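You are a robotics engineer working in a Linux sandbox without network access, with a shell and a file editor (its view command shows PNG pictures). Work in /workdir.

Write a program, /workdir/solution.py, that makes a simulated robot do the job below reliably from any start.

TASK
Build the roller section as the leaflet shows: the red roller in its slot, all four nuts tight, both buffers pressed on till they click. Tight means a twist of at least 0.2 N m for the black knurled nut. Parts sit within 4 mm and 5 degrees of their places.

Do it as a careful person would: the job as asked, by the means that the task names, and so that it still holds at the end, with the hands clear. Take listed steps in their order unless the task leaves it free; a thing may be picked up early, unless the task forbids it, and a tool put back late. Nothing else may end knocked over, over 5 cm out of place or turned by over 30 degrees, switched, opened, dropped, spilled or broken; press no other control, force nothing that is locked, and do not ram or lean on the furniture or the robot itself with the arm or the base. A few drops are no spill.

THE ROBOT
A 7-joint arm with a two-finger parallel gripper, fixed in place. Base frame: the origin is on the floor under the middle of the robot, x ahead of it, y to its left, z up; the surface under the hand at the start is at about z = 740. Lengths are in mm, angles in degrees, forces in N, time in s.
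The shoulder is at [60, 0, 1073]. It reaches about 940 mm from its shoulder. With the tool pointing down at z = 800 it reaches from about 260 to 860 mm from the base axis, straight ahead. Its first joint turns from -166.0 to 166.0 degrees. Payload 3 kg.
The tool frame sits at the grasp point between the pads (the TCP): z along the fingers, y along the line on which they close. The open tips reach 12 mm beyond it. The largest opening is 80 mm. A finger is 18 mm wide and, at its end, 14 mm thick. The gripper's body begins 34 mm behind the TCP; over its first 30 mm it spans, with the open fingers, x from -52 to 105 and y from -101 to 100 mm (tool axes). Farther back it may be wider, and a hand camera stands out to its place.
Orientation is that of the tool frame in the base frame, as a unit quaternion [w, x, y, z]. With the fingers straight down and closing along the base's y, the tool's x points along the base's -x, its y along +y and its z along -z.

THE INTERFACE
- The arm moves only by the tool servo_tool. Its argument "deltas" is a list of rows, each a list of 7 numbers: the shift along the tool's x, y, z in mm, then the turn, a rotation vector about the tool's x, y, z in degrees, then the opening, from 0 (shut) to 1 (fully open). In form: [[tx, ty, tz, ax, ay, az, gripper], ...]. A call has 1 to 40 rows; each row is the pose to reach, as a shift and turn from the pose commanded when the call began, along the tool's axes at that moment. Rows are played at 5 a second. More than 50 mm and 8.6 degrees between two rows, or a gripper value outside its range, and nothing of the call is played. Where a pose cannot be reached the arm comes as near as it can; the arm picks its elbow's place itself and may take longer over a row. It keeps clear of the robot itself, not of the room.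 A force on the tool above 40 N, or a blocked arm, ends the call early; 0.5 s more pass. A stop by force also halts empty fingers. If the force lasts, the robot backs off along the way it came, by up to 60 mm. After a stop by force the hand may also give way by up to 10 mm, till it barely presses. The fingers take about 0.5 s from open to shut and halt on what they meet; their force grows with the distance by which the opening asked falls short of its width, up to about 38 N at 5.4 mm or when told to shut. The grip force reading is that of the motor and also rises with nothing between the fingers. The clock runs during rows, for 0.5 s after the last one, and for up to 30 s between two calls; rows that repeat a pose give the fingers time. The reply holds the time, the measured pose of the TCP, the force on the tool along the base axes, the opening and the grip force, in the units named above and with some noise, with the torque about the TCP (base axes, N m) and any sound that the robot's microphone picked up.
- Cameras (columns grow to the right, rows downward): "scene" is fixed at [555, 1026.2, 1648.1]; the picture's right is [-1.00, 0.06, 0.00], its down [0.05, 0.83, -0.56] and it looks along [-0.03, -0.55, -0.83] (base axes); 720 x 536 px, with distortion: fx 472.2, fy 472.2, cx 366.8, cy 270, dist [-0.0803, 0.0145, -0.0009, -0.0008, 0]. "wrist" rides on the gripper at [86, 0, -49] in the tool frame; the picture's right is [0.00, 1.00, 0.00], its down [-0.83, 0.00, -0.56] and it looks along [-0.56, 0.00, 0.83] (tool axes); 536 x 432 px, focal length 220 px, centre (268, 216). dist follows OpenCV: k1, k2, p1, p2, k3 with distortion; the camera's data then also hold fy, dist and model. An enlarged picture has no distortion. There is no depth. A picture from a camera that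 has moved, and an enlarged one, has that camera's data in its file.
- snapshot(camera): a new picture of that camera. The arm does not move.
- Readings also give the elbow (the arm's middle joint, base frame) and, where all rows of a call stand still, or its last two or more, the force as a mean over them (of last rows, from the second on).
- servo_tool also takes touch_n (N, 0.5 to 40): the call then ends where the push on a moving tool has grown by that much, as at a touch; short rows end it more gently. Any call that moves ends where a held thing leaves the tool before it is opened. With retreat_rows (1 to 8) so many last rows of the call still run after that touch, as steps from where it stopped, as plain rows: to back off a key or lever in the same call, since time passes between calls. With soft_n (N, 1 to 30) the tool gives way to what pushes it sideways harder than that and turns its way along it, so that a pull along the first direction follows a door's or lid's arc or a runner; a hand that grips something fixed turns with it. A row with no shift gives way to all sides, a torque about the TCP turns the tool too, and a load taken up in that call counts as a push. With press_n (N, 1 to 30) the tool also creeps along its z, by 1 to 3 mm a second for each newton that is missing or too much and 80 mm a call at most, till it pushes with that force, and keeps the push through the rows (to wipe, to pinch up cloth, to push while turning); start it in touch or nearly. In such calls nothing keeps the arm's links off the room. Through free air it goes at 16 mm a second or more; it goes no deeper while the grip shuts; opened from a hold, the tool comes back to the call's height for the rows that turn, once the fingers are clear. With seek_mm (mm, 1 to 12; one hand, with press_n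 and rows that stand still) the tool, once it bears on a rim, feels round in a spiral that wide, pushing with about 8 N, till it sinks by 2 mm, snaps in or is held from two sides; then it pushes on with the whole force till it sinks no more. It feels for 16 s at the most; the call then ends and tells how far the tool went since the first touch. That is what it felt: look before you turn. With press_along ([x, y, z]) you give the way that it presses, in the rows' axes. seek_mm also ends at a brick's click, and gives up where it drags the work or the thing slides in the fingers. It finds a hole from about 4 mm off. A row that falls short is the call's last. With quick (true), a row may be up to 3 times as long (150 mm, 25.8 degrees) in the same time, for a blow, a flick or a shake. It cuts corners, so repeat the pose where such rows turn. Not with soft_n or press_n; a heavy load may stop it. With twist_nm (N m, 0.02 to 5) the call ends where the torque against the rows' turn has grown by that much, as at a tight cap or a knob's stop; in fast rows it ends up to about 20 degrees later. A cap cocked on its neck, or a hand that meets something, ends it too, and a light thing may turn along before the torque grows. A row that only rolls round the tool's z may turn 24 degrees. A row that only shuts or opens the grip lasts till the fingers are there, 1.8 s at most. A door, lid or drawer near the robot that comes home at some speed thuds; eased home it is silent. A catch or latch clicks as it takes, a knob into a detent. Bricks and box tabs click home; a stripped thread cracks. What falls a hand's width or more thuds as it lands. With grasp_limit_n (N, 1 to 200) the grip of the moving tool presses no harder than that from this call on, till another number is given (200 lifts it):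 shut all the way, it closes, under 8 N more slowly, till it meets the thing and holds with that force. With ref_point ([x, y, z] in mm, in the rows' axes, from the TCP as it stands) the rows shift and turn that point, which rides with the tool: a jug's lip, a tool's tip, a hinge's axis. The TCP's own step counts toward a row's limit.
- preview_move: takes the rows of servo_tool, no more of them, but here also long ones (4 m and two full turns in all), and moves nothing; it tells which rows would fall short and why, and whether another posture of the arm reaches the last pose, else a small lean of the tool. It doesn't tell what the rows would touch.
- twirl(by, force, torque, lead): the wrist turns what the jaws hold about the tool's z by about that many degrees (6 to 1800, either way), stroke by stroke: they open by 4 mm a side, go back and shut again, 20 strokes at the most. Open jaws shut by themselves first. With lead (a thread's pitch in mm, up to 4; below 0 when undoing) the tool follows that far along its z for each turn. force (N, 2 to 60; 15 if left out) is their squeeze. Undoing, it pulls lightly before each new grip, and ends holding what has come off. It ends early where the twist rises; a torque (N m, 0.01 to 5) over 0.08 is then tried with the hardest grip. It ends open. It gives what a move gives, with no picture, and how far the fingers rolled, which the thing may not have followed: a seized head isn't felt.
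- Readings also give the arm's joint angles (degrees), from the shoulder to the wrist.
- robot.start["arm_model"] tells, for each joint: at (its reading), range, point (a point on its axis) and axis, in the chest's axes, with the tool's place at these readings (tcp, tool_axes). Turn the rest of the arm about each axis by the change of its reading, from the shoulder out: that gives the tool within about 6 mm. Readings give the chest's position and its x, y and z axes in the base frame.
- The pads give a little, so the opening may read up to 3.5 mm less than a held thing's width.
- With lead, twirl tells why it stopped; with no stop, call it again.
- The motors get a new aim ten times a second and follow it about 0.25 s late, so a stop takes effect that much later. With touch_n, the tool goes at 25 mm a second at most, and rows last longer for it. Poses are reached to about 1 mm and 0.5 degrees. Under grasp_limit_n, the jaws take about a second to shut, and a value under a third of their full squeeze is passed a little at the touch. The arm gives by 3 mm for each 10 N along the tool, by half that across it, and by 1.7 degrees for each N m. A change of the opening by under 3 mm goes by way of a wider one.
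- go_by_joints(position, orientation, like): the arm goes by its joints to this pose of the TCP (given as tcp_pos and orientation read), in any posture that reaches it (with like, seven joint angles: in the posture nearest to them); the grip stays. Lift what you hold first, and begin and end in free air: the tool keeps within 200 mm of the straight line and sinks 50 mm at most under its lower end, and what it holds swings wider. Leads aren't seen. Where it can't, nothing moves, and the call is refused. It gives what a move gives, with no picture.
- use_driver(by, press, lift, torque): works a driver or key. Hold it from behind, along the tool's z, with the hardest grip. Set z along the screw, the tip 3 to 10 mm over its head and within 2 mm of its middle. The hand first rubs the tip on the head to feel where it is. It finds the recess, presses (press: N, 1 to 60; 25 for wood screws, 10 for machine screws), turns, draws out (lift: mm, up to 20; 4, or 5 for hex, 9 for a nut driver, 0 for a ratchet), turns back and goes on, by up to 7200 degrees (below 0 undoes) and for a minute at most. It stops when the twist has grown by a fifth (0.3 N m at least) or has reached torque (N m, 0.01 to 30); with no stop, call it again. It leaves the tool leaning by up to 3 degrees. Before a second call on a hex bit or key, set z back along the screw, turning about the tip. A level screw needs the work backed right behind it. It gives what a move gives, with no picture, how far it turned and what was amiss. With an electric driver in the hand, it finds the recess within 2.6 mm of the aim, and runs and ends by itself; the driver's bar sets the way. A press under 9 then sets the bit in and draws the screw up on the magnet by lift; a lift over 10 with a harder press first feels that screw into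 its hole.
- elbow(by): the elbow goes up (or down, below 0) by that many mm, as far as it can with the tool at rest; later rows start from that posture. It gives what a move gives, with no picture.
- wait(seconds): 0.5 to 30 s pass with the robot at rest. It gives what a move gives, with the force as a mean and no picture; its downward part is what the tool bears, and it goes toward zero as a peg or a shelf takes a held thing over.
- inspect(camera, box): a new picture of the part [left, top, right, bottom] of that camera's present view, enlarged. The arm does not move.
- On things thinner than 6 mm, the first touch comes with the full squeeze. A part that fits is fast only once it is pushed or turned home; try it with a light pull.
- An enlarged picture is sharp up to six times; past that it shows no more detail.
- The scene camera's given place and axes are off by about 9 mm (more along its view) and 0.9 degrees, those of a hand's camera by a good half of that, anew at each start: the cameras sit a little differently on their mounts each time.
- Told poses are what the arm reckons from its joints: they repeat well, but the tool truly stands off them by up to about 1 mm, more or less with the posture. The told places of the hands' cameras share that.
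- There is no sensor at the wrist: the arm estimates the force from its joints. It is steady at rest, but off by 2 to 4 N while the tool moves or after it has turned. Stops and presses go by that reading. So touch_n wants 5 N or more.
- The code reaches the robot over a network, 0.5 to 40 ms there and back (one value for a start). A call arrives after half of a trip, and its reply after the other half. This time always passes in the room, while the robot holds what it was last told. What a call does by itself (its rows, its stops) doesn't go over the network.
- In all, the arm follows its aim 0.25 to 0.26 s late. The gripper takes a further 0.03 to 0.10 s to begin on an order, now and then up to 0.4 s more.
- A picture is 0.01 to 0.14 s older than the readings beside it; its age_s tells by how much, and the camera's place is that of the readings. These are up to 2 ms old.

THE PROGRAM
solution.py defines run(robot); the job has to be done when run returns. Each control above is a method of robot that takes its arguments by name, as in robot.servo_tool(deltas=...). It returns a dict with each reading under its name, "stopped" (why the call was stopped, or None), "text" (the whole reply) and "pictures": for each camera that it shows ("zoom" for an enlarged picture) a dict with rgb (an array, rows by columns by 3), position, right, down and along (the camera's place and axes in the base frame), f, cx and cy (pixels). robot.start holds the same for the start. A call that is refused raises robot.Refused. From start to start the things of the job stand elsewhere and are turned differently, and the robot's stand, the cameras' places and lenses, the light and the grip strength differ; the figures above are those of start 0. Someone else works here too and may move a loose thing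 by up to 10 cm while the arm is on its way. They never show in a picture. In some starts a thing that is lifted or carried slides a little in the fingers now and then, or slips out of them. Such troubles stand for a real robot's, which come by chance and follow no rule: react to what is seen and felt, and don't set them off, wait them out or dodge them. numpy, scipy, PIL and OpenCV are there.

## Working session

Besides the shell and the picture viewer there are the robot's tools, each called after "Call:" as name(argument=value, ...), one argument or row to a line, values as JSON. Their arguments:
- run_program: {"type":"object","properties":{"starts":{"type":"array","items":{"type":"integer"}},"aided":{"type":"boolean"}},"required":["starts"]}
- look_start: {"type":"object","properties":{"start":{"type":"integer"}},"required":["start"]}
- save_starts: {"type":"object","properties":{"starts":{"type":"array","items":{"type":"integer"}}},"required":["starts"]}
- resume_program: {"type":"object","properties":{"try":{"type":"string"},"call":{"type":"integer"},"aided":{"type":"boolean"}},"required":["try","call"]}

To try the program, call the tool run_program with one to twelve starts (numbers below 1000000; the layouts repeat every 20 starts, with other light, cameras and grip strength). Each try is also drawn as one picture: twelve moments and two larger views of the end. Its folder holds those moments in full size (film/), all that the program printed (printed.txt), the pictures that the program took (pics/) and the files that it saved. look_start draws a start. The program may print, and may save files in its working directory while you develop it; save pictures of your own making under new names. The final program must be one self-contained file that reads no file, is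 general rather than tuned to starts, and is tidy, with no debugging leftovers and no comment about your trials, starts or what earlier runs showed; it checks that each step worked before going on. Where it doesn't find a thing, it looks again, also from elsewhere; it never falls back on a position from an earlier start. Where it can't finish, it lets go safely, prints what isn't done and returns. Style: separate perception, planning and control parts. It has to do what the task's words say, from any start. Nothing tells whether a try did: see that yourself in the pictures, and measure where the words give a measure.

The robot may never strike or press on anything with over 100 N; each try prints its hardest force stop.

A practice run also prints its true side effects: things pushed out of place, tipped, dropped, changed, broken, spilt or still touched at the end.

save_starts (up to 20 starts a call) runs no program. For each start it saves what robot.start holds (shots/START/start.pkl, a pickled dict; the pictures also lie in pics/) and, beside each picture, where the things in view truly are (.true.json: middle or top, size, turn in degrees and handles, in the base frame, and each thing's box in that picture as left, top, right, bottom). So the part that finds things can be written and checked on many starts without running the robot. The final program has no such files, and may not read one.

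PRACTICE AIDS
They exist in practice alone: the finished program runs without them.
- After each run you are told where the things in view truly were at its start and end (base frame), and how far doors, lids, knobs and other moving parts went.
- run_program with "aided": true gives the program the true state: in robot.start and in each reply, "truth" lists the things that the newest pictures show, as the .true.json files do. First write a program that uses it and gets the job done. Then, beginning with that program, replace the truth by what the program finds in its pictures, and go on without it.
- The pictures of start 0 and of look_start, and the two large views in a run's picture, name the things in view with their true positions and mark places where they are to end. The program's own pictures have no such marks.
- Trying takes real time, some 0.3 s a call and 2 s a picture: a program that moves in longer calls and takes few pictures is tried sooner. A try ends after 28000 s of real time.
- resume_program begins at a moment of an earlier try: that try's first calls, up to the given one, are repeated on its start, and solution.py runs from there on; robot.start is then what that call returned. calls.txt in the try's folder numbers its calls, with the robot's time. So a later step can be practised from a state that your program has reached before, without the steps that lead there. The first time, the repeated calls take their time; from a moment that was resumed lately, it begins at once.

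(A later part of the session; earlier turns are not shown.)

```bash
cd /workdir && cat src/2_planning.py src/3_control.py
```

```text
# ======================================================================================
# Planning
# ======================================================================================

SHOULDER, UPPER_ARM, FOREARM, WRIST_OFFSET, WRIST_HEIGHT = np.array([60.0, 0, 1073]), 326.6, 392.8, 88.0, 207.0
FOREARM_KINK, LINK_RADIUS = 12.1, 65.0
ROLL_MIDDLE, ROLL_RANGE = 225.0, 138.0
DOWN = np.diag([1.0, -1.0, -1.0])


def tool_pose(p, yaw, lean=(0, 0, 0)):
    """The tool pointing down with its x heading along yaw, then tipped by the rotation vector lean."""
    return Pose(p, turn(lean) @ turn(Z * yaw) @ DOWN)


def yaw_and_lean(tool):
    """Undoes tool_pose, counting the yaw so that it runs with the last joint."""
    lean = shortest_turn(-Z, tool.z)
    return wrap(heading(turn(-lean) @ tool.x), heading(tool.p - SHOULDER) + ROLL_MIDDLE), lean


def straight(start, goal, step, turn_step=8.0):
    """Poses from start to goal, eased at both ends, that never take the last joint past its stop."""
    (yaw0, lean0), (yaw1, lean1) = yaw_and_lean(start), yaw_and_lean(goal)
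    angle = np.hypot(yaw1 - yaw0, np.linalg.norm(lean1 - lean0))
    need = max(np.linalg.norm(goal.p - start.p) / step, angle / turn_step)
    count = int(np.ceil(need)) + 2 if need > 1 else 1
    k = np.arange(count) + 0.5
    shares = np.cumsum(np.minimum(np.minimum(k, count - k), 2))
    return [tool_pose(start.p + s * (goal.p - start.p), yaw0 + s * (yaw1 - yaw0), lean0 + s * (lean1 - lean0))
            for s in shares / shares[-1]]


def posture(tool):
    """Elbow, wrist and the last joint's distance from its middle, with the elbow up; None if out of reach."""
    flange = tool.p - WRIST_HEIGHT * tool.z
    forearm = unit(flange - SHOULDER)
    for _ in range(3):
        outward = unit(forearm - (forearm @ tool.z) * tool.z)
        wrist = flange - WRIST_OFFSET * outward
        span, way = np.linalg.norm(wrist - SHOULDER), unit(wrist - SHOULDER)
        if span > UPPER_ARM + FOREARM - 12:
            return None
        hinge = unit(np.cross(way, Z))
        lift = np.degrees(np.arccos((UPPER_ARM ** 2 + span ** 2 - FOREARM ** 2) / (2 * UPPER_ARM * span)))
        elbow = SHOULDER + UPPER_ARM * turn(hinge * lift) @ way
        forearm = turn(-hinge * FOREARM_KINK) @ unit(wrist - elbow)
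    return elbow, wrist, wrap(heading(tool.R.T @ outward) - ROLL_MIDDLE)


@functools.cache
def hand_skin(opening):
    """Points on the hand in the tool's axes, and the room that each of them should keep."""
    body = [Solid.spanning(Pose(), *span).skin(7 if span[1][2] > -60 else 16) for span in HAND_BODY]
    fingers = np.vstack([solid.skin(4) for solid in finger_solids(Pose(), opening)])
    points = np.vstack([*body, fingers])
    return points, np.where(np.arange(len(points)) < len(points) - len(fingers), 2.5, 0.5)


class World:
    """What is known of the bench: the frame, the leaflet, the wooden holders and the parts."""

    def __init__(self, frame, leaflet):
        self.frame, self.leaflet, self.wood = frame, leaflet, None
        self.loose, self.fitted, self.phantoms, self.failed_grasps = [], [], [], []

    def solids(self, without=None):
        parts = [solid for part in self.loose + self.fitted if part is not without and part.seen > 0.72
                 for solid in part.solids()]
        return frame_solids(self.frame) + leaflet_solids(self.leaflet) + parts

    def gaps(self, points, solids):
        """Each point's distance from the bench and the solids; only small distances are exact."""
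        gaps = points[:, 2] - self.frame.p[2]
        middle = points.mean(axis=0)
        radius = np.linalg.norm(points - middle, axis=1).max() + 20
        for solid in solids:
            if solid.distance(middle[None])[0] < radius:
                gaps = np.minimum(gaps, solid.distance(points))
        return gaps

    def credit(self, part):
        """How much to believe in a part: less where a close look has shown nothing before."""
        misses = sum(other.kind is part.kind and np.linalg.norm(other.pose.p - part.pose.p) < 30 for other in self.phantoms)
        return part.seen - 0.3 * misses

    def has_room_for(self, part):
        """Whether a part could be there: not inside the frame, and not afloat."""
        fixed = frame_solids(self.frame) + [solid for other in self.fitted for solid in other.solids()]
        lowest = part.corners()[:, 2].min() - self.frame.p[2]
        resting = lowest < 24 or self.gaps(part.corners(), fixed).min() < 5
        core = part.pose(0.75 * part.kind.faces[0].corners) - Z * np.clip(lowest, -10, 0)
        return resting and np.mean(self.gaps(core, fixed) < -2.5) < 0.05

    def on_frame(self, point):
        return (abs(self.frame.local(point)[..., :2]) < PLATE_HALF).all(axis=-1)

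    def clearance(self, tool, opening, solids):
        """The room to spare round the hand and the arm; below zero where the pose is not to be taken."""
        arm = posture(tool)
        if arm is None or abs(arm[2]) > ROLL_RANGE:
            return -np.inf
        joints = (SHOULDER, arm[0], arm[1], tool.p - WRIST_HEIGHT * tool.z)
        links = np.vstack([np.linspace(a, b, 15) for a, b in zip(joints, joints[1:])])
        skin, keep = hand_skin(round(opening))
        points = tool(skin)
        gaps = self.gaps(points, solids)
        if self.wood:
            gaps = np.minimum(gaps, self.wood.distance(points))
        return min((gaps - keep).min(), leaflet_solids(self.leaflet)[0].distance(links).min() - LINK_RADIUS)

    def open_approach(self, tool, opening, solids):
        """Whether the hand can come to the pose along its own axis."""
        return all(self.clearance(backed(tool, by), opening, solids) > 0 for by in (0, 12, 35, STANDOFF))

    def route(self, start, goal, opening, load=None):
        """Poses to pass on the way from start to goal. load is a carried part, posed in the tool's axes."""
        solids = self.solids()

        def room(tool):
            gap = self.clearance(tool, opening, solids)
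            return min(gap, self.gaps(tool(load.corners()), solids).min()) if load else gap

        needed = min(8, room(start) - 1, room(goal) - 1)
        turning_place = self.frame.p - 40 * self.leaflet.y
        detours = [[], [Pose(turning_place, start.R)], [Pose(turning_place, goal.R)]]
        if load and load.kind in (NUT, BUFFER):
            detours = self.ways_round_frame(start, goal) + detours
        low, high = sorted((start.p[2], goal.p[2]))
        for height, detour in itertools.product((high, high + 40, low + 100, low, high + 100, high + 220), detours):
            stops = [start, *[Pose((*place.p[:2], height), place.R) for place in (start, *detour, goal)], goal]
            if all(room(tool) >= needed for a, b in zip(stops, stops[1:]) for tool in straight(a, b, 25)):
                return [b for a, b in zip(stops, stops[1:]) if apart(a, b) > 0.01]
        raise Trouble('there is no clear way for the arm')

    def ways_round_frame(self, start, goal):
        """Detours that keep a small part from being carried over the rollers, where no finger could follow it."""
        line = self.frame.local(np.linspace(start.p, goal.p, 30))
        if not (abs(line[:, :2]) < (STUD_X - 20, PLATE_HALF[1] + 20)).all(axis=1).any():
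            return []
        y = np.sign(line[-1, 1]) * (PLATE_HALF[1] + 55)
        return [[Pose(self.frame((line[0, 0], y, 0)), first.R), Pose(self.frame((line[-1, 0], y, 0)), second.R)]
                for first, second in ((start, goal), (start, start), (goal, goal))]


STANDOFF = 70.0


def backed(tool, by):
    return tool.shifted(-by * tool.z)


def apart(a, b, lever=57.0):
    """How far two poses differ in mm, with their turn counted at the end of a lever."""
    return np.linalg.norm(a.p - b.p) + lever * np.radians(np.linalg.norm(rotvec(a.R.T @ b.R)))


class Seat:
    """Where a part belongs, and how far above that it first meets the frame."""

    def __init__(self, name, kind, pose, entry):
        self.name, self.kind, self.pose, self.entry = name, kind, pose, entry
        self.part = Part(kind, pose.shifted(-Z * NUT_TRAVEL) if kind is NUT else pose, 1.0)


def plan_seats(world, red_slot):
    """The leaflet's steps in order; the bar farther from the leaflet goes on first."""
    frame = world.frame
    sides = (-1, 1) if frame.local(world.leaflet.p)[1] > 0 else (1, -1)
    nut_z = RAIL_TOP + 2 * BAR.half[2] + NUT.half[2] + NUT_TRAVEL
    groups = (
        ('roller', [(RED_ROLLER if k == red_slot else GREY_ROLLER, (x, 0, AXLE_Z)) for k, x in enumerate(SLOTS)], 29),
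        ('bar', [(BAR, (0, side * RAIL_Y, RAIL_TOP + BAR.half[2])) for side in sides], STUD_TOP - RAIL_TOP),
        ('nut', [(NUT, (x, side * RAIL_Y, nut_z)) for side in sides for x in (-STUD_X, STUD_X)], 4.5),
        ('buffer', [(BUFFER, (PIN_X, side * PIN_Y, BLOCK_TOP + BUFFER.half[2])) for side in sides], PIN_TOP - BLOCK_TOP))
    return [Seat(f'{name} {number}', kind, frame @ Pose(place), entry)
            for name, places, entry in groups for number, (kind, place) in enumerate(places, 1)]


class Hold:
    """A way to grip a part: the tool's pose in the part's axes, the width between the pads, and its cost."""

    def __init__(self, width, rise, along=0, pitch=0, lean=0, cost=0, yaw=0, tipped=0):
        def tool(side_lean):
            return Pose(X * along, turn(X * (tipped + side_lean)) @ turn(Y * pitch)) @ tool_pose(Z * rise, yaw)

        self.width, self.tool, self.closed = width, tool(lean), tool(0)
        self.cost = cost + abs(lean) + abs(pitch) / 4


# A roller is held by its hubs. A bar is held half a slot off its middle, so that a finger fits between two drums.
ROLLER_HOLDS = [Hold(74, 18.5, lean=lean, cost=3 * abs(lean)) for lean in (0, 3, -3)]
CARRYING_HOLDS = {
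    GREY_ROLLER: ROLLER_HOLDS,
    RED_ROLLER: ROLLER_HOLDS,
    BAR: [Hold(16, 10, along, lean=lean, cost=cost) for along, cost in ((-32, 0), (32, 8)) for lean in (0, 3, -3, 6, -6)],
    NUT: [Hold(26, rise, pitch=pitch, cost=rise) for rise in (12.5, 14) for pitch in (0, 10, -10, 20, -20)],
    BUFFER: [Hold(24, 16, pitch=pitch) for pitch in (0, 10, -10, 20, -20)]
            + [Hold(24, rise, pitch=pitch, cost=20) for rise in (6, 12) for pitch in (45, -45, 55, -55)]}
BAR_END_HOLDS = [Hold(width, rise + shallow, along, pitch, lean, shallow, tipped=tipped)
                 for width, rise, tipped in ((16, 8, 0), (8, 11, 90)) for shallow in (0, 2, 4) for along in (-189, 189)
                 for pitch in (0, 12, -12, 24, -24) for lean in (0, 7, -7, 14, -14, 21, -21)]


def symmetries(kind):
    """The turns that leave a part looking as it did."""
    if kind is BAR:
        return [Pose(R=turn(180 * axis)) for axis in (0 * X, X, Y, Z)]
    flips = (0,) if kind is BUFFER else (0, 180)
    return [Pose(R=turn(X * flip) @ turn(np.eye(3)[kind.round_axis] * spin))
            for flip in flips for spin in range(0, 360, 15)]


def ranked(kind, pose, holds, now):
    """The (tool pose, hold) pairs for a part at pose, the least awkward first."""
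    options, yaw_now = [], yaw_and_lean(now)[0]
    for symmetry, hold in itertools.product(symmetries(kind), holds):
        tool = pose @ symmetry @ hold.tool
        if tool.z[2] < -0.55:
            yaw, lean = yaw_and_lean(tool)
            roll = abs(yaw - heading(tool.p - SHOULDER) - ROLL_MIDDLE)
            cost = hold.cost + np.linalg.norm(lean) + abs(yaw - yaw_now) / 60 + max(0, roll - 100) / 3
            options.append((cost, tool, hold))
    return [option[1:] for option in sorted(options, key=lambda option: option[0])]


class Grasp:
    def __init__(self, tool, hold, opening):
        self.tool, self.hold, self.opening = tool, hold, opening


def grasps(world, part, holds, now, was=None):
    """Yields the grasps that the hand has room for. A part that is only imagined there gives its real self as was."""
    solids = world.solids(without=was or part)
    spares = (7,) if part.kind is NUT else (6,) if part.kind in ROLLERS else (16, 9)

    def failures(option):
        return sum(apart(option[0], failed) < 5 for failed in world.failed_grasps)

    for tool, hold in sorted(ranked(part.kind, part.pose, holds, now), key=failures):
        for opening in hold.width + np.array(spares, float):
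            if world.open_approach(tool, opening, solids) and body_clears(tool, part):
                yield Grasp(tool, hold, opening)
                break


def body_clears(tool, part):
    skin, keep = hand_skin(FULL_OPENING)
    return part.solids()[0].distance(tool(skin[keep > 1])).min() > 2


class Grip:
    """How a part sits in the hand: a hold as it was measured."""

    def __init__(self, kind, tool, width):
        self.kind, self.tool, self.width, self.cost = kind, tool, width, 0

    release = property(lambda self: min(self.width + 9, FULL_OPENING))

    def load(self):
        return Part(self.kind, self.tool.inverse())


def plan_placing(world, seat, grip, now, was=None):
    """The tool's pose that brings the gripped part to its seat, or None."""
    solids, above = world.solids(without=was), {BAR: 8, NUT: 1, BUFFER: 1}.get(seat.kind, 3.5)
    for tool, _ in ranked(seat.kind, seat.pose, [grip], now):
        if all(world.clearance(tool.shifted(Z * rise), grip.release, solids) > 0 for rise in (above, 40)):
            return tool
    return None


def plan_pick(world, part, seat, now, was=None):
    """A grasp from which the part can go straight to its seat, or None."""
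    usable = {}
    for grasp in grasps(world, part, CARRYING_HOLDS[part.kind], now, was):
        if grasp.hold not in usable:
            grip = Grip(part.kind, grasp.hold.closed, grasp.hold.width)
            usable[grasp.hold] = plan_placing(world, seat, grip, now, was or part)
        if usable[grasp.hold]:
            return grasp
    return None


def plan_making_way(world, roller_seat, bar_seat, now):
    """The tool's pose at which a squeeze of the drum slides a seated roller away from the bar's side, or None."""
    tool = plan_placing(world, roller_seat, Grip(roller_seat.kind, tool_pose(Z * 28, 0), DRUM_LENGTH), now)
    return tool and tool.shifted(1.4 * unit(level(world.frame.p - bar_seat.pose.p)))


def plan_pull(world, bar, seat, now):
    """For a bar that the hand cannot take by its middle: a grasp of one end, and the tool's poses that pull it
    lengthwise into the open and, if it stands on edge, tip it over. None if there is no such way."""
    solids, on_edge = world.solids(without=bar), abs(bar.pose.z[2]) < 0.7
    for grasp in itertools.islice(grasps(world, bar, BAR_END_HOLDS, now), 6):
        way = bar.pose.x * np.sign(bar.pose.local(grasp.tool.p)[0])
        out, lifted = unit(level(way)), grasp.tool.shifted(Z * 2)
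        for distance in range(0, 300, 15):
            pulled, tool = bar.pose.shifted(out * distance), lifted.shifted(out * distance)
            if world.clearance(tool, grasp.hold.width, solids) < 0:
                break
            lying = Part(BAR, upright((*pulled.p[:2], world.frame.p[2] + BAR.half[2]), heading(out)) if on_edge else pulled)
            if distance < 30 or not plan_pick(world, Part(BAR, lying.pose.shifted(-15 * out)), seat, now, bar):
                continue
            if not on_edge:
                return grasp, [lifted, tool]
            tip = tool(Z * 11)
            for rise, roll in itertools.product((20, 26, 34), (40, -40)):
                rolled = tool.turned(way * (roll + rotvec_about(way, tool.z, -Z)), tip).shifted(Z * rise)
                if world.clearance(rolled, grasp.opening, solids) > 0:
                    return grasp, [lifted, tool, tool.shifted(Z * rise), rolled]
    return None


def rotvec_about(axis, a, b):
    return shortest_turn(a - axis * (a @ axis), b - axis * (b @ axis)) @ axis


def overview_poses(frame, second):
    """High places from which the hand camera sees the whole bench, looking towards the robot or away from it."""
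    inward = unit(level(SHOULDER - frame.p))
    places = ((-200, 90), (280, 130), (40, 150)) if second else ((0, -10), (-260, -30), (290, 50))
    points = [frame((x, 0, 340)) + inward * offset for x, offset in places]
    return [tool_pose(p, heading(p - SHOULDER) + (180 if second else 340)) for p in points]


def calibration_poses(frame):
    """Low places over both ends of the frame, with the hand turned two ways."""
    yaw = wrap(heading(frame.x), heading(frame.p - SHOULDER) + 270)
    yaw += 0 if abs(yaw - heading(frame.p - SHOULDER) - 270) < 90 else 180
    poses = []
    for end, turned in ((-1, 0), (-1, -90), (1, -90), (1, 0)):
        tool = tool_pose(frame((150 * end, 0, 185)), yaw + turned)
        poses.append(tool.shifted(-25 * tool.x))
    return poses


def inspection_poses(world, part, now):
    """Two places from which the hand camera sees a part well."""
    middle = part.pose.p
    axis = part.pose.x if part.kind is BAR else world.frame.x
    yaw = min((wrap(heading(axis) + flip, heading(middle - SHOULDER) + 260) for flip in (0, 180)),
              key=lambda angle: abs(angle - heading(middle - SHOULDER) - 260))
    solids, poses = world.solids(), []
    for side in (-80, 10):
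        over = middle + bearing(yaw) * (100 if part.kind is BAR else 0) + side * world.leaflet.y
        options = [tool_pose(over + Z * rise + unit(level(SHOULDER - over)) * pull, yaw)
                   for pull in (0, 50, 100, 160) for rise in (115, 160, 220)]
        poses += itertools.islice((tool for tool in options if world.clearance(tool, FULL_OPENING, solids) > 12), 1)
    return poses

# ======================================================================================
# Control
# ======================================================================================

ROLL_STEP = 23.9


class Arm:
    """Moves the tool and keeps the latest readings. pose is where the tool is, aim where it was last told to be."""

    def __init__(self, robot):
        self.robot = robot
        self.opening = robot.start['gripper_width']
        self.note(robot.start)

    def note(self, reply):
        w, x, y, z = reply['orientation']
        self.aim = self.pose = self.reading = Pose(reply['tcp_pos'], Rotation.from_quat([x, y, z, w]).as_matrix())
        self.width, self.elbow = reply['gripper_width'], np.array(reply['elbow'])
        self.text, self.stopped = reply['text'], reply['stopped']

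    def play(self, poses, **guards):
        """Plays the poses as rows and tells whether nothing stopped them."""
        while poses:
            rows = []
            for pose in poses[:40]:
                row = [*self.aim.local(pose.p), *rotvec(self.aim.R.T @ pose.R), min(self.opening / FULL_OPENING, 1)]
                if np.linalg.norm(row[3:6]) > 170:
                    break
                rows.append([float(value) for value in row])
            self.note(self.robot.servo_tool(deltas=rows, **guards))
            if self.stopped:
                return False
            last, poses = poses[len(rows) - 1], poses[len(rows):]
            if apart(self.pose, last) < 1.8:
                self.aim = last.shifted(0.25 * (self.pose.p - last.p)).turned(0.25 * rotvec(self.pose.R @ last.R.T))
        return True

    def move(self, *stops, step=45.0, rest=1):
        """Goes through free air by way of the stops, and rests for so many rows at the last."""
        poses = [pose for a, b in zip((self.aim, *stops), stops) for pose in straight(a, b, step)]
        if not self.play(poses + [stops[-1]] * rest):
            raise Trouble(f'a move was stopped: {self.stopped}')
        if apart(self.pose, stops[-1]) > 12:
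            raise Trouble('a move fell short')

    def settle(self, goal):
        """Goes to goal as exactly as the arm can."""
        for _ in range(2):
            self.move(goal, step=15, rest=2)
            if apart(self.pose, goal) < 1.2:
                break

    def feel(self, goal, step, force):
        """Goes towards goal till it meets that force, and tells how far short of it the tool stayed."""
        self.play(straight(self.aim, goal, step) + [goal], touch_n=force)
        return np.linalg.norm(goal.p - self.pose.p)

    def set_fingers(self, opening):
        self.opening = opening
        self.play([self.aim] * 3)

    def press(self, force, **search):
        """Pushes straight down with that force."""
        self.play([self.aim] * 8, press_n=force, press_along=(self.aim.R.T @ -Z).tolist(), **search)

    def wind(self, start, angle, step, twist, opening):
        """One clockwise stroke of the wrist: grips at start, turns till the twist has grown by so many N m,
        opens and turns back. Returns how far it turned, and whether the twist stopped it."""
        self.opening = 0
        self.play([start] * 3)
        free = self.roll(np.arange(step, angle + 1, step), twist_nm=twist)
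        turned, self.opening = wrap(heading(start.x) - heading(self.aim.x), angle / 2), opening
        if not self.roll([0, *np.linspace(0, -turned, int(abs(turned) / ROLL_STEP) + 2)]):
            raise Trouble(f'a move was stopped: {self.stopped}')
        return turned, not free

    def roll(self, angles, **guards):
        return self.play([self.aim @ Pose(R=turn(Z * angle)) for angle in angles], **guards)

    def raise_elbow(self):
        """Brings the elbow back up if it has drifted to the side."""
        model = posture(self.pose)
        if model and model[0][2] - self.elbow[2] > 6:
            self.note(self.robot.elbow(by=float(model[0][2] - self.elbow[2])))


class Eyes:
    """Takes pictures with the scene camera and the hand camera."""

    def __init__(self, robot, arm):
        self.robot, self.arm = robot, arm
        self.scene = Camera('scene', robot.start['pictures']['scene'])
        self.wrist = Camera('wrist', robot.start['pictures']['wrist'])
        self.wrist.learn_mount(self.wrist.picture, arm.reading)
        self.bench = np.array([r * bearing(a) + Z * BENCH_Z for r in range(500, 950, 30) for a in range(-60, 90, 3)])

    def view(self, camera, picture):
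        if camera.on_hand:
            camera.learn_mount(picture, self.arm.reading)
            self.arm.pose = camera.tool_at(picture)
        hand = hand_solids(self.arm.pose, self.arm.width)
        return View(camera, picture, told_pose(picture), hand[:1] + hand[len(HAND_BODY):] if camera.on_hand else hand)

    def look(self, camera):
        view = self.view(camera, self.robot.snapshot(camera=camera.name)['pictures'][camera.name])
        view.balance(self.bench)
        return view

    def zoom(self, camera, points, margin=14.0):
        """An enlarged view of the points and so many mm round them, in a list that is empty if they are out of sight."""
        told = (self.arm.pose @ camera.mount).shifted(camera.offset) if camera.on_hand else told_pose(camera.picture)
        whole = View(camera, camera.picture, told, [])
        points = points[whole.shows(points)]
        if not len(points):
            return []
        pixels, border = whole.project(points), margin * whole.scale(points)[:, None]
        low, high = (pixels - border).min(axis=0), (pixels + border).max(axis=0)
        size = whole.size * np.clip(((high - low) / whole.size).max(), 1 / 5.5, 1)
        corner = np.clip((low + high - size) / 2, 0, whole.size - size)
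        box = [int(value) for value in (*corner, *(corner + size))]
        return [self.view(camera, self.robot.inspect(camera=camera.name, box=box)['pictures']['zoom'])]
```

```bash
cd /workdir && cat build.sh dev/mk.sh dev/rec.py dev/tr.sh dev/grips.sh dev/v.py dev/ed.py dev/load.py; ls runs dev
```

```text
#!/bin/sh
# ./build.sh [extra dev files...]
cd /workdir && cat src/[0-9]*.py "$@" > solution.py && python3 -c "import ast;ast.parse(open('solution.py').read())" && wc -l solution.py
#!/bin/bash
# usage: dev/mk.sh [run call] [stop_after_n_seats]
cd /workdir; ./build.sh dev/rec.py
if [ -n "$1" ] && [ "$1" != "-" ]; then echo "RESUME = ('$1', $2)" >> solution.py; fi
if [ -n "$3" ]; then cat >> solution.py <<F
_inst0 = Job.install
def _inst(self, seat):
    if len(self.world.fitted) >= $3: _save(self); raise SystemError('dev stop')
    return _inst0(self, seat)
Job.install = _inst
F
fi
python3 -c "import ast;ast.parse(open('/workdir/solution.py').read())"


# ---- dev recorder ----
import pickle as _pk, time as _time, traceback as _tb
np.set_printoptions(precision=2, suppress=True, linewidth=200)
_STD = ('clock', 'tcp_pos', 'orientation', 'force', 'moment', 'gripper_width', 'gripper_force', 'joint angles', 'elbow', 'chest position', 'chest axes')
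_trace = open('trace.txt', 'w'); _print = print
def print(*a, **k):
    _print(*a, file=_trace, flush=True); _print(*a) if not str(a[0]).startswith(('   ', '~')) else None
class _Rec:
    def __init__(s, robot):
        s._r = robot; s.start = robot.start; s.Refused = robot.Refused; s.log = [('start', {}, s._slim(robot.start))]; s.t0 = _time.time()
    def _slim(s, r):
        r = dict(r); r['pictures'] = {k: {a: b for a, b in v.items() if a != 'rgb'} for k, v in r.get('pictures', {}).items()}; return r
    def __getattr__(s, name):
        f = getattr(s._r, name)
        def call(**kw):
            r = f(**kw); s.log.append((name, kw, s._slim(r)))
            if name not in ('snapshot', 'inspect'):
                ex = [l for l in r['text'].split('\n') if l.split(':')[0] not in _STD and not l.startswith('joints allow') and not l.startswith('truth')]
                q = r.get('joint angles', [0] * 7)
                print(f"   #{len(s.log)-1} {name[:5]} n={len(kw.get('deltas', []))} { {k: v for k, v in kw.items() if k != 'deltas'} or ''} p={r.get("tcp_pos")} F={r.get("force")} M={r.get("moment")[2]} w={r.get('gripper_width')} q3={q[2]:.0f} q7={q[6]:.0f} t={r.get('clock')} {ex or ''}")
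            return r
        return call
_run = run
def run(robot):
    global REC
    REC = _Rec(robot)
    try: _run(REC)
    except Exception: print(_tb.format_exc())
    finally:
        _pk.dump(REC.log, open('log.pkl', 'wb')); print('real time', _time.time() - REC.t0)


def _spy(name, show):
    f = globals()[name]
    def g(*a, **k):
        t = _time.time(); r = f(*a, **k)
        try: print('~', name, show(r, *a), '(%.1fs)' % (_time.time() - t))
        except Exception as e: print('~', name, 'spy', repr(e))
        return r
    globals()[name] = g
def _pp(p): return f'{p.kind.name} {p.pose.p} x{p.pose.x} z{p.pose.z} seen {p.seen:.2f}'
def _pg(g): return g and f'tool {g.tool.p} yaw/lean {yaw_and_lean(g.tool)} open {g.opening} w {g.hold.width}'
_spy('find_parts', lambda r, *a: ''.join('\n~     ' + _pp(p) for p in r))
_spy('measure', lambda r, *a: _pp(r))
_spy('plan_pick', lambda r, *a: _pg(r))
_spy('plan_pull', lambda r, *a: r and (_pg(r[0]), [s.p for s in r[1]]))
_spy('fit_frame', lambda r, v, *a: (r[0].p, heading(r[0].x), r[1], v[0].camera.correction.p, rotvec(v[0].camera.correction.R)))
_spy('find_leaflet', lambda r, *a: r and (r.p, heading(r.x)))
def _spym(name, after=None):
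    f = getattr(Job, name)
    def g(self, *a, **k):
        print('~ ==', name, getattr(a[0], 'name', '') if a else '', 'real %.0f' % (_time.time() - REC.t0)); r = f(self, *a, **k)
        if after: print('~', name, after(self))
        return r
    setattr(Job, name, g)
for _n in ('fetch', 'place', 'tighten', 'survey', 'pull_clear', 'put_back', 'recover', 'make_way'): _spym(_n)
_loc = Job.locate
def _locate(self, kind, pose, doubt):
    f = _loc(self, kind, pose, doubt); print('~ locate', kind.name, f and (pose.local(f.pose.p), rotvec(pose.R.T @ f.pose.R), round(f.seen, 2))); return f
Job.locate = _locate
_ll = Job.last_look
def _last(self, part, tool):
    t = _ll(self, part, tool); print('~ last look', t and t.p - tool.p); return t
Job.last_look = _last
_spym('measure_grip', lambda j: (j.grip.tool.inverse().p, rotvec(DOWN @ j.grip.tool.R.T), 'part', (j.arm.pose @ j.grip.tool.inverse()).p))

# state pickles for resuming
class _P(_pk.Pickler):
    def persistent_id(s, o):
        if isinstance(o, _Rec): return 'REC'
        if isinstance(o, type) and globals().get(o.__name__) is o and o.__name__ in _CLS: return o.__name__
        if isinstance(o, View): return 'Z'
        if isinstance(o, Kind): return next(k for k, v in globals().items() if v is o)
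class _U(_pk.Unpickler):
    def persistent_load(s, n): return globals()[n]
_CLS = {k for k, v in list(globals().items()) if isinstance(v, type) and v.__module__ == Job.__module__}
_fetch0, _begin0, _tight0 = Job.fetch, Job.begin, Job.tighten
RESUME = None
def _save(job):
    n = len(REC.log) - 1 + (RESUME[1] if RESUME else 0)
    with open(f'state_{n}.pkl', 'wb') as f: _P(f).dump({k: v for k, v in job.__dict__.items() if k != 'troubles'})
    print('~ state', n)
def _fetch(self, seat):
    _save(self); return _fetch0(self, seat)
def _begin(self):
    if not RESUME: return _begin0(self)
def _init(self, robot, _i=Job.__init__):
    if not RESUME: return _i(self, robot)
    import glob as _g
    self.__dict__.update(_U(open(_g.glob(f'/workdir/runs/{RESUME[0]}/state_{RESUME[1]}.pkl')[0], 'rb')).load())
    self.troubles = (Trouble, robot.Refused)
    if 'done' in self.__dict__:
        for q in self.seats: q.part = Part(q.kind, q.final, 1.0)
        self.world.fitted = [q.part for q in self.done]; del self.done
        self.world.failed_grasps = []; self.way_made_for = None; self.misses = collections.Counter()
Job.fetch, Job.begin, Job.__init__ = _fetch, _begin, _init
#!/bin/bash
# dev/tr.sh run from-pattern lines
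f=$(ls -d /workdir/runs/$1*|head -1)/trace.txt
sed -n "/$2/,\$p" $f | grep -v "== measure_grip" | grep -v "^~ find_parts" | sed -e "s/np.float64//g; s/array//g; s/'mean force: [^']*'//; s/\[\] *$//; s/{'touch_n': \([0-9]*\)}/T\1/; s/ q3=[-0-9]* q7=[-0-9]*//; s/\([0-9]\.[0-9][0-9]\)[0-9]*/\1/g; s/  */ /g" | cut -c1-${4:-190} | head -${3:-80}
#!/bin/bash
for d in "$@"; do echo "== $d"; grep -E "== place|^~ measure_grip|seek_mm|^[a-z]+ [0-9]:" $d/trace.txt | sed -e "s/np.float64//g; s/array//g; s/'part'.*//; s/  */ /g; s/~ measure_grip//; s/real.*//; s/[(),]//g; s/.*seek_mm.*/SEEK/" | awk '/== place/{printf "\n%s %s:", $4,$5; n=0; next}{ if(n<1 || $0 !~ /^ \[/) printf "%s |",$0; n++}' | grep -E "$PAT"; done | cut -c1-150
from load import *
import sys
st,D,log=replay(sys.argv[1],int(sys.argv[2]))
ks=[int(a) for a in sys.argv[3:]]
sheet([np.clip(D[k].rgb[...,::-1],0,255).astype(np.uint8) for k in ks if k in D],cols=3 if len(ks)>4 else 2, size=(536,432) if len(ks)>4 else (720,560))
print([ (k,D[k].camera.name) for k in ks if k in D])
def edit(f,*pairs):
    f='/workdir/'+f
    s=open(f).read()
    for a,b in pairs:
        assert s.count(a)==1,(f,a,s.count(a))
        s=s.replace(a,b)
    open(f,'w').write(s)
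def between(f,a,b,new):
    f='/workdir/'+f
    s=open(f).read()
    assert s.count(a)==1,(a,s.count(a))
    i=s.index(a); j=s.index(b,i) if b else len(s)
    open(f,'w').write(s[:i]+new+s[j:])
import pickle,glob,cv2,os,sys,numpy as np
sys.path.insert(0,'/workdir/dev')
np.set_printoptions(precision=2,suppress=True,linewidth=200)
def src():
    g={}
    for f in sorted(glob.glob('/workdir/src/[0-9]*.py')): exec(compile(open(f).read(),f,'exec'),g)
    return g
def load(run):
    "log with the pictures put back"
    run=run if '/' in run else glob.glob(f'/workdir/runs/{run}*')[0]
    log=pickle.load(open(run+'/log.pkl','rb'))
    files=sorted(glob.glob(run+'/pics/*.png'))
    files=[f for f in files if not os.path.basename(f).startswith('000')]
    n0=sum(len(r['pictures']) for _,_,r in log[1:]); files=files[len(files)-n0:]
    for k,p in log[0][2]['pictures'].items():
        f=f'{run}/pics/000_{k}.png'
        if os.path.exists(f): p['rgb']=cv2.imread(f)[...,::-1].copy()
    it=iter(files)
    for n,kw,r in log[1:]:
        for k,p in r['pictures'].items():
            f=next(it); assert f.endswith(k+'.png'),(f,k); p['rgb']=cv2.imread(f)[...,::-1].copy(); p['file']=f
    return log
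G=src(); globals().update({k:v for k,v in G.items() if not k.startswith('__')})
def toolof(r):
    w,x,y,z=r['orientation']; return Pose(r['tcp_pos'],Rotation.from_quat([x,y,z,w]).as_matrix())
def trueframe(ang=135): return upright(turn(Z*(ang-90))@np.array([705,-85,740.]),ang)
def draw(view,items,reach=1.5,solids=(),up=1):
    "items: (pose,faces)"
    im=np.clip(view.rgb[...,::-1],0,255).astype(np.uint8).copy()
    if up!=1: im=cv2.resize(im,None,fx=up,fy=up)
    for pose,faces in items:
        t=Trace(view,pose,faces,solids,reach)
        pts=np.vstack([t.outline(pose,f)[0] for f in faces]); 
        if len(pts):
            pts=pose(pts); pts=pts[view.shows(pts,solids)]
            for p in (view.project(pts)+.5)*up-.5: cv2.circle(im,tuple((p*16).astype(int)),12,(0,0,255),-1,cv2.LINE_AA,4)
        e=t.misfit(pose,0)
        for p,k in zip((t.targets+.5)*up-.5,e): cv2.circle(im,tuple((p*16).astype(int)),12,(0,255,0) if abs(k)<4 else (255,0,255),-1,cv2.LINE_AA,4)
    return im
def all_views(log,cams=None,bench=None):
    learn=cams is None
    if learn:
        cams={k:Camera(k,log[0][2]['pictures'][k]) for k in('scene','wrist')}; cams['wrist'].learn_mount(cams['wrist'].picture,toolof(log[0][2]))
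    D={}; last=log[0][2]; tool=toolof(last)
    for i,(n,kw,r) in enumerate(log):
        if 'tcp_pos' in r: last=r; tool=toolof(r)
        if n in('snapshot','inspect'):
            cam=cams[kw['camera']]; pic=list(r['pictures'].values())[0]
            if cam.on_hand:
                if learn: cam.learn_mount(pic,toolof(last))
                tool=cam.tool_at(pic)
            hs=hand_solids(tool,last['gripper_width'])
            v=View(cam,pic,told_pose(pic), [hs[0]]+hs[-6:] if cam.name=='wrist' else hs)
            v.file=pic['file']; v.zoom=n=='inspect'; v.i=i; v.tool=tool; v.width=last['gripper_width']
            if n=='snapshot': v.balance(bench)
            D[i]=v
    return cams,D
class _U(pickle.Unpickler):
    def persistent_load(s,n): return None if n=='REC' else G[n]
def state(run,n=None):
    "the Job's dict as saved at call n (default the last)"
    run=run if '/' in run else glob.glob(f'/workdir/runs/{run}*')[0]
    fs={int(f.split('_')[-1][:-4]):f for f in glob.glob(run+'/state_*.pkl')}
    n=max(k for k in fs if n is None or k<=n)
    import types
    return types.SimpleNamespace(**_U(open(fs[n],'rb')).load())
def replay(run,n=None):
    "state, views by call number (with the run's own calibration), log"
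    st=state(run,n); log=load(run)
    _,D=all_views(log,{'scene':st.eyes.scene,'wrist':st.eyes.wrist},st.eyes.bench)
    return st,D,log
def sheet(ims,out='/tmp/a.png',cols=3,size=(536,432)):
    ims=[cv2.resize(i,size,interpolation=cv2.INTER_AREA) for i in ims]
    while len(ims)%cols: ims.append(0*ims[0])
    cv2.imwrite(out,np.vstack([np.hstack(ims[k:k+cols]) for k in range(0,len(ims),cols)]))
dev:
C.pkl
c1.py
c2.py
c3.py
c4.py
c5.py
c6.py
cal.py
d1.py
d2.py
d3.py
d4.py
d5.py
d6.py
e1.py
e2.py
ed.py
grips.sh
h1.py
lib0.py
load.py
m1.py
m2.py
m3.py
m4.py
mk.sh
mont.py
p1.py
p2.py
p3.py
p4.py
p5.py
p6.py
rec.py
t1.py
tr.sh
v.py

runs:
002_start6
003_start13
004_start1
005_start1
006_start1
007_start1
008_start1
009_start12
009_start13
009_start18
009_start19
010_start1
011_start1
012_start1
013_start1
014_start1
015_start1
016_start1
017_start0
017_start13
017_start15
017_start19
018_start13
019_start22
019_start23
019_start25
019_start27
019_start36
019_start38
```

```bash
cd /workdir && cat dev/cal.py; ls runs/019_start22 | head -30
```

```text
"re-runs the calibration on logged pictures, and compares single-camera fits of seated parts with their seats"
from load import *
import sys,re
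def go(run):
    log=load(run); ang=90 if int(run.split('start')[1])%20 in(1,7,14) else 135
    F=trueframe(ang); bench=F(grid(np.arange(-450,450,20),np.arange(-140,200,20),[0]))
    cams,D=all_views(log,None,bench)
    first=min(int(f.split('_')[-1][:-4]) for f in glob.glob(run+'/state_*.pkl'))
    W=[v for k,v in D.items() if k<=first and v.camera.on_hand]; S=[v for k,v in D.items() if k<=first and not v.camera.on_hand][-4:-1]
    over=W[:3]; close=W[-8:]
    fr=spot_frame(over[0],Chart(F,(300,300),4)); fr,s0=true_up_wrist(over,fr); fr,s1=true_up_wrist(over+close,fr)
    aim_scene(S[0],fr); true_up_scene(S,fr)
    out=f"{run[-12:]} frame {F.local(fr.p)} {heading(fr.x)-ang:.2f} seen {s1:.2f} corr {cams['wrist'].correction.p} {rotvec(cams['wrist'].correction.R)} sc {cams['scene'].correction.p}\n"
    if os.environ.get('GRIP'): return grips(run,D,fr)
    # the checks: pictures just before each '~ locate'
    L=open(run+'/trace.txt').read().split('\n'); sol=frame_solids(fr); res={'wrist':[],'scene':[]}
    for j,l in enumerate(L):
        m=re.match(r'~ locate (grey roller|red roller|nut|buffer) \(',l)
        if not m: continue
        kind=next(k for k in KINDS if k.name==m.group(1))
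        c=int(re.findall(r'#(\d+)',next(x for x in L[j::-1] if x.startswith('   #')))[0])
        V=[]
        while c+1 in D: c+=1; V.append(D[c])
        q=fr.local(V[0].tool.p)
        if kind in ROLLERS: p=(SLOTS[abs(SLOTS-q[0]).argmin()],0,AXLE_Z)
        elif kind is NUT:
            if q[2]>127 and False: continue
            p=(np.sign(q[0])*STUD_X,np.sign(q[1])*RAIL_Y,60.2)
            if 'tighten' in ' '.join(L[j-4:j]): continue
        else: p=(PIN_X,np.sign(q[1])*PIN_Y,70)
        P=fr@Pose(p)
        for v in V:
            spread=np.array([3,3,0.01,0.3,0.3,0.3])
            f,seen=align([v],kind.faces,P.nudged,spread,lambda _:sol,WIDE)
            if seen>0.7: res[v.camera.name].append(f"{kind.name[0]}{P.local(f.p)[0]:+.1f},{P.local(f.p)[1]:+.1f}")
    return out+'   W '+' '.join(res['wrist'])+'\n   S '+' '.join(res['scene'])
def grips(run,D,fr):
    L=open(run+'/trace.txt').read().split('\n'); sol=frame_solids(fr); out=run[-12:]
    for j,l in enumerate(L):
        m=re.match(r'~ == place (bar|nut|buffer)',l)
        if not m: continue
        kind={'bar':BAR,'nut':NUT,'buffer':BUFFER}[m.group(1)]
        k=next((i for i in range(j,len(L)) if L[i].startswith('~ measure_grip')),None)
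        if k is None: continue
        c=int(re.findall(r'#(\d+)',next(x for x in L[k::-1] if x.startswith('   #')))[0]); V=[]
        while c+1 in D: c+=1; V.append(D[c])
        tool=V[0].tool; W=[v for v in V if v.camera.on_hand]
        P=tool@Pose({BAR:(32,0,10),NUT:(0,0,12.5),BUFFER:(0,0,16)}[kind],DOWN)
        s=sol+([s for x in SLOTS for s in Part(GREY_ROLLER,fr@Pose((x,0,AXLE_Z))).solids()])
        res=[]
        for vs,w,d in((W,1,(0.7,4,2)),(V,1,(2,4,2)),(V,0.03,(0.7,4,2))):
            for v in vs:
                if not v.camera.on_hand: v.weight=w
            f=refit(vs,kind,P,d,s,WIDE); res.append('%5.1f %4.1f %5.1f (%.2f)'%(*tool.local(f.pose.p),f.seen))
        out+='\n %-6s'%m.group(1)+' | '.join(res)
    return out
if __name__=='__main__':
    from multiprocessing import Pool
    with Pool(2) as p:
        for o in p.imap(go,sys.argv[1:]): print(o)
calls.txt
film
film.png
log.pkl
pics
printed.txt
solution.py
state_122.pkl
state_30.pkl
state_54.pkl
state_88.pkl
trace.txt
```

```bash
cd /workdir && time GRIP=1 python3 dev/cal.py runs/019_start23 runs/019_start25 runs/019_start27 runs/019_start36 runs/019_start38 2>&1 | grep -E "start|bar"
```

```text
/019_start23
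 bar    32.0 -0.1  11.3 (1.00) |  31.4  0.0  10.6 (1.00) |  31.9 -0.1  10.6 (0.99)
 bar    32.0  0.2  10.6 (1.00) |  31.6  0.2  10.9 (1.00) |  31.9  0.2  10.8 (1.00)
/019_start25
 bar    32.0  0.0  11.4 (1.00) |  31.1  0.0  10.3 (1.00) |  32.0  0.0  11.0 (1.00)
 bar    32.0  0.2   9.6 (0.98) |  31.0  0.0   9.5 (0.95) |  32.0  0.2   9.0 (0.94)
/019_start27
/019_start36
 bar    32.0 -0.1  11.1 (0.94) |  31.6  0.0  10.8 (0.96) |  32.0 -0.1  10.8 (0.97)
 bar    32.0  0.1  10.8 (0.99) |  32.0  0.0  10.1 (1.00) |  32.0  0.1  10.2 (1.00)
/019_start38
 bar    32.0  0.2  11.3 (1.00) |  32.1  0.3  11.8 (1.00) |  32.0  0.3  11.5 (1.00)
 bar    32.0  0.3  11.4 (1.00) |  32.7  0.4  12.1 (0.95) |  32.0  0.3  11.8 (0.95)
real	0m16.117s
user	0m26.384s
sys	0m1.762s
```

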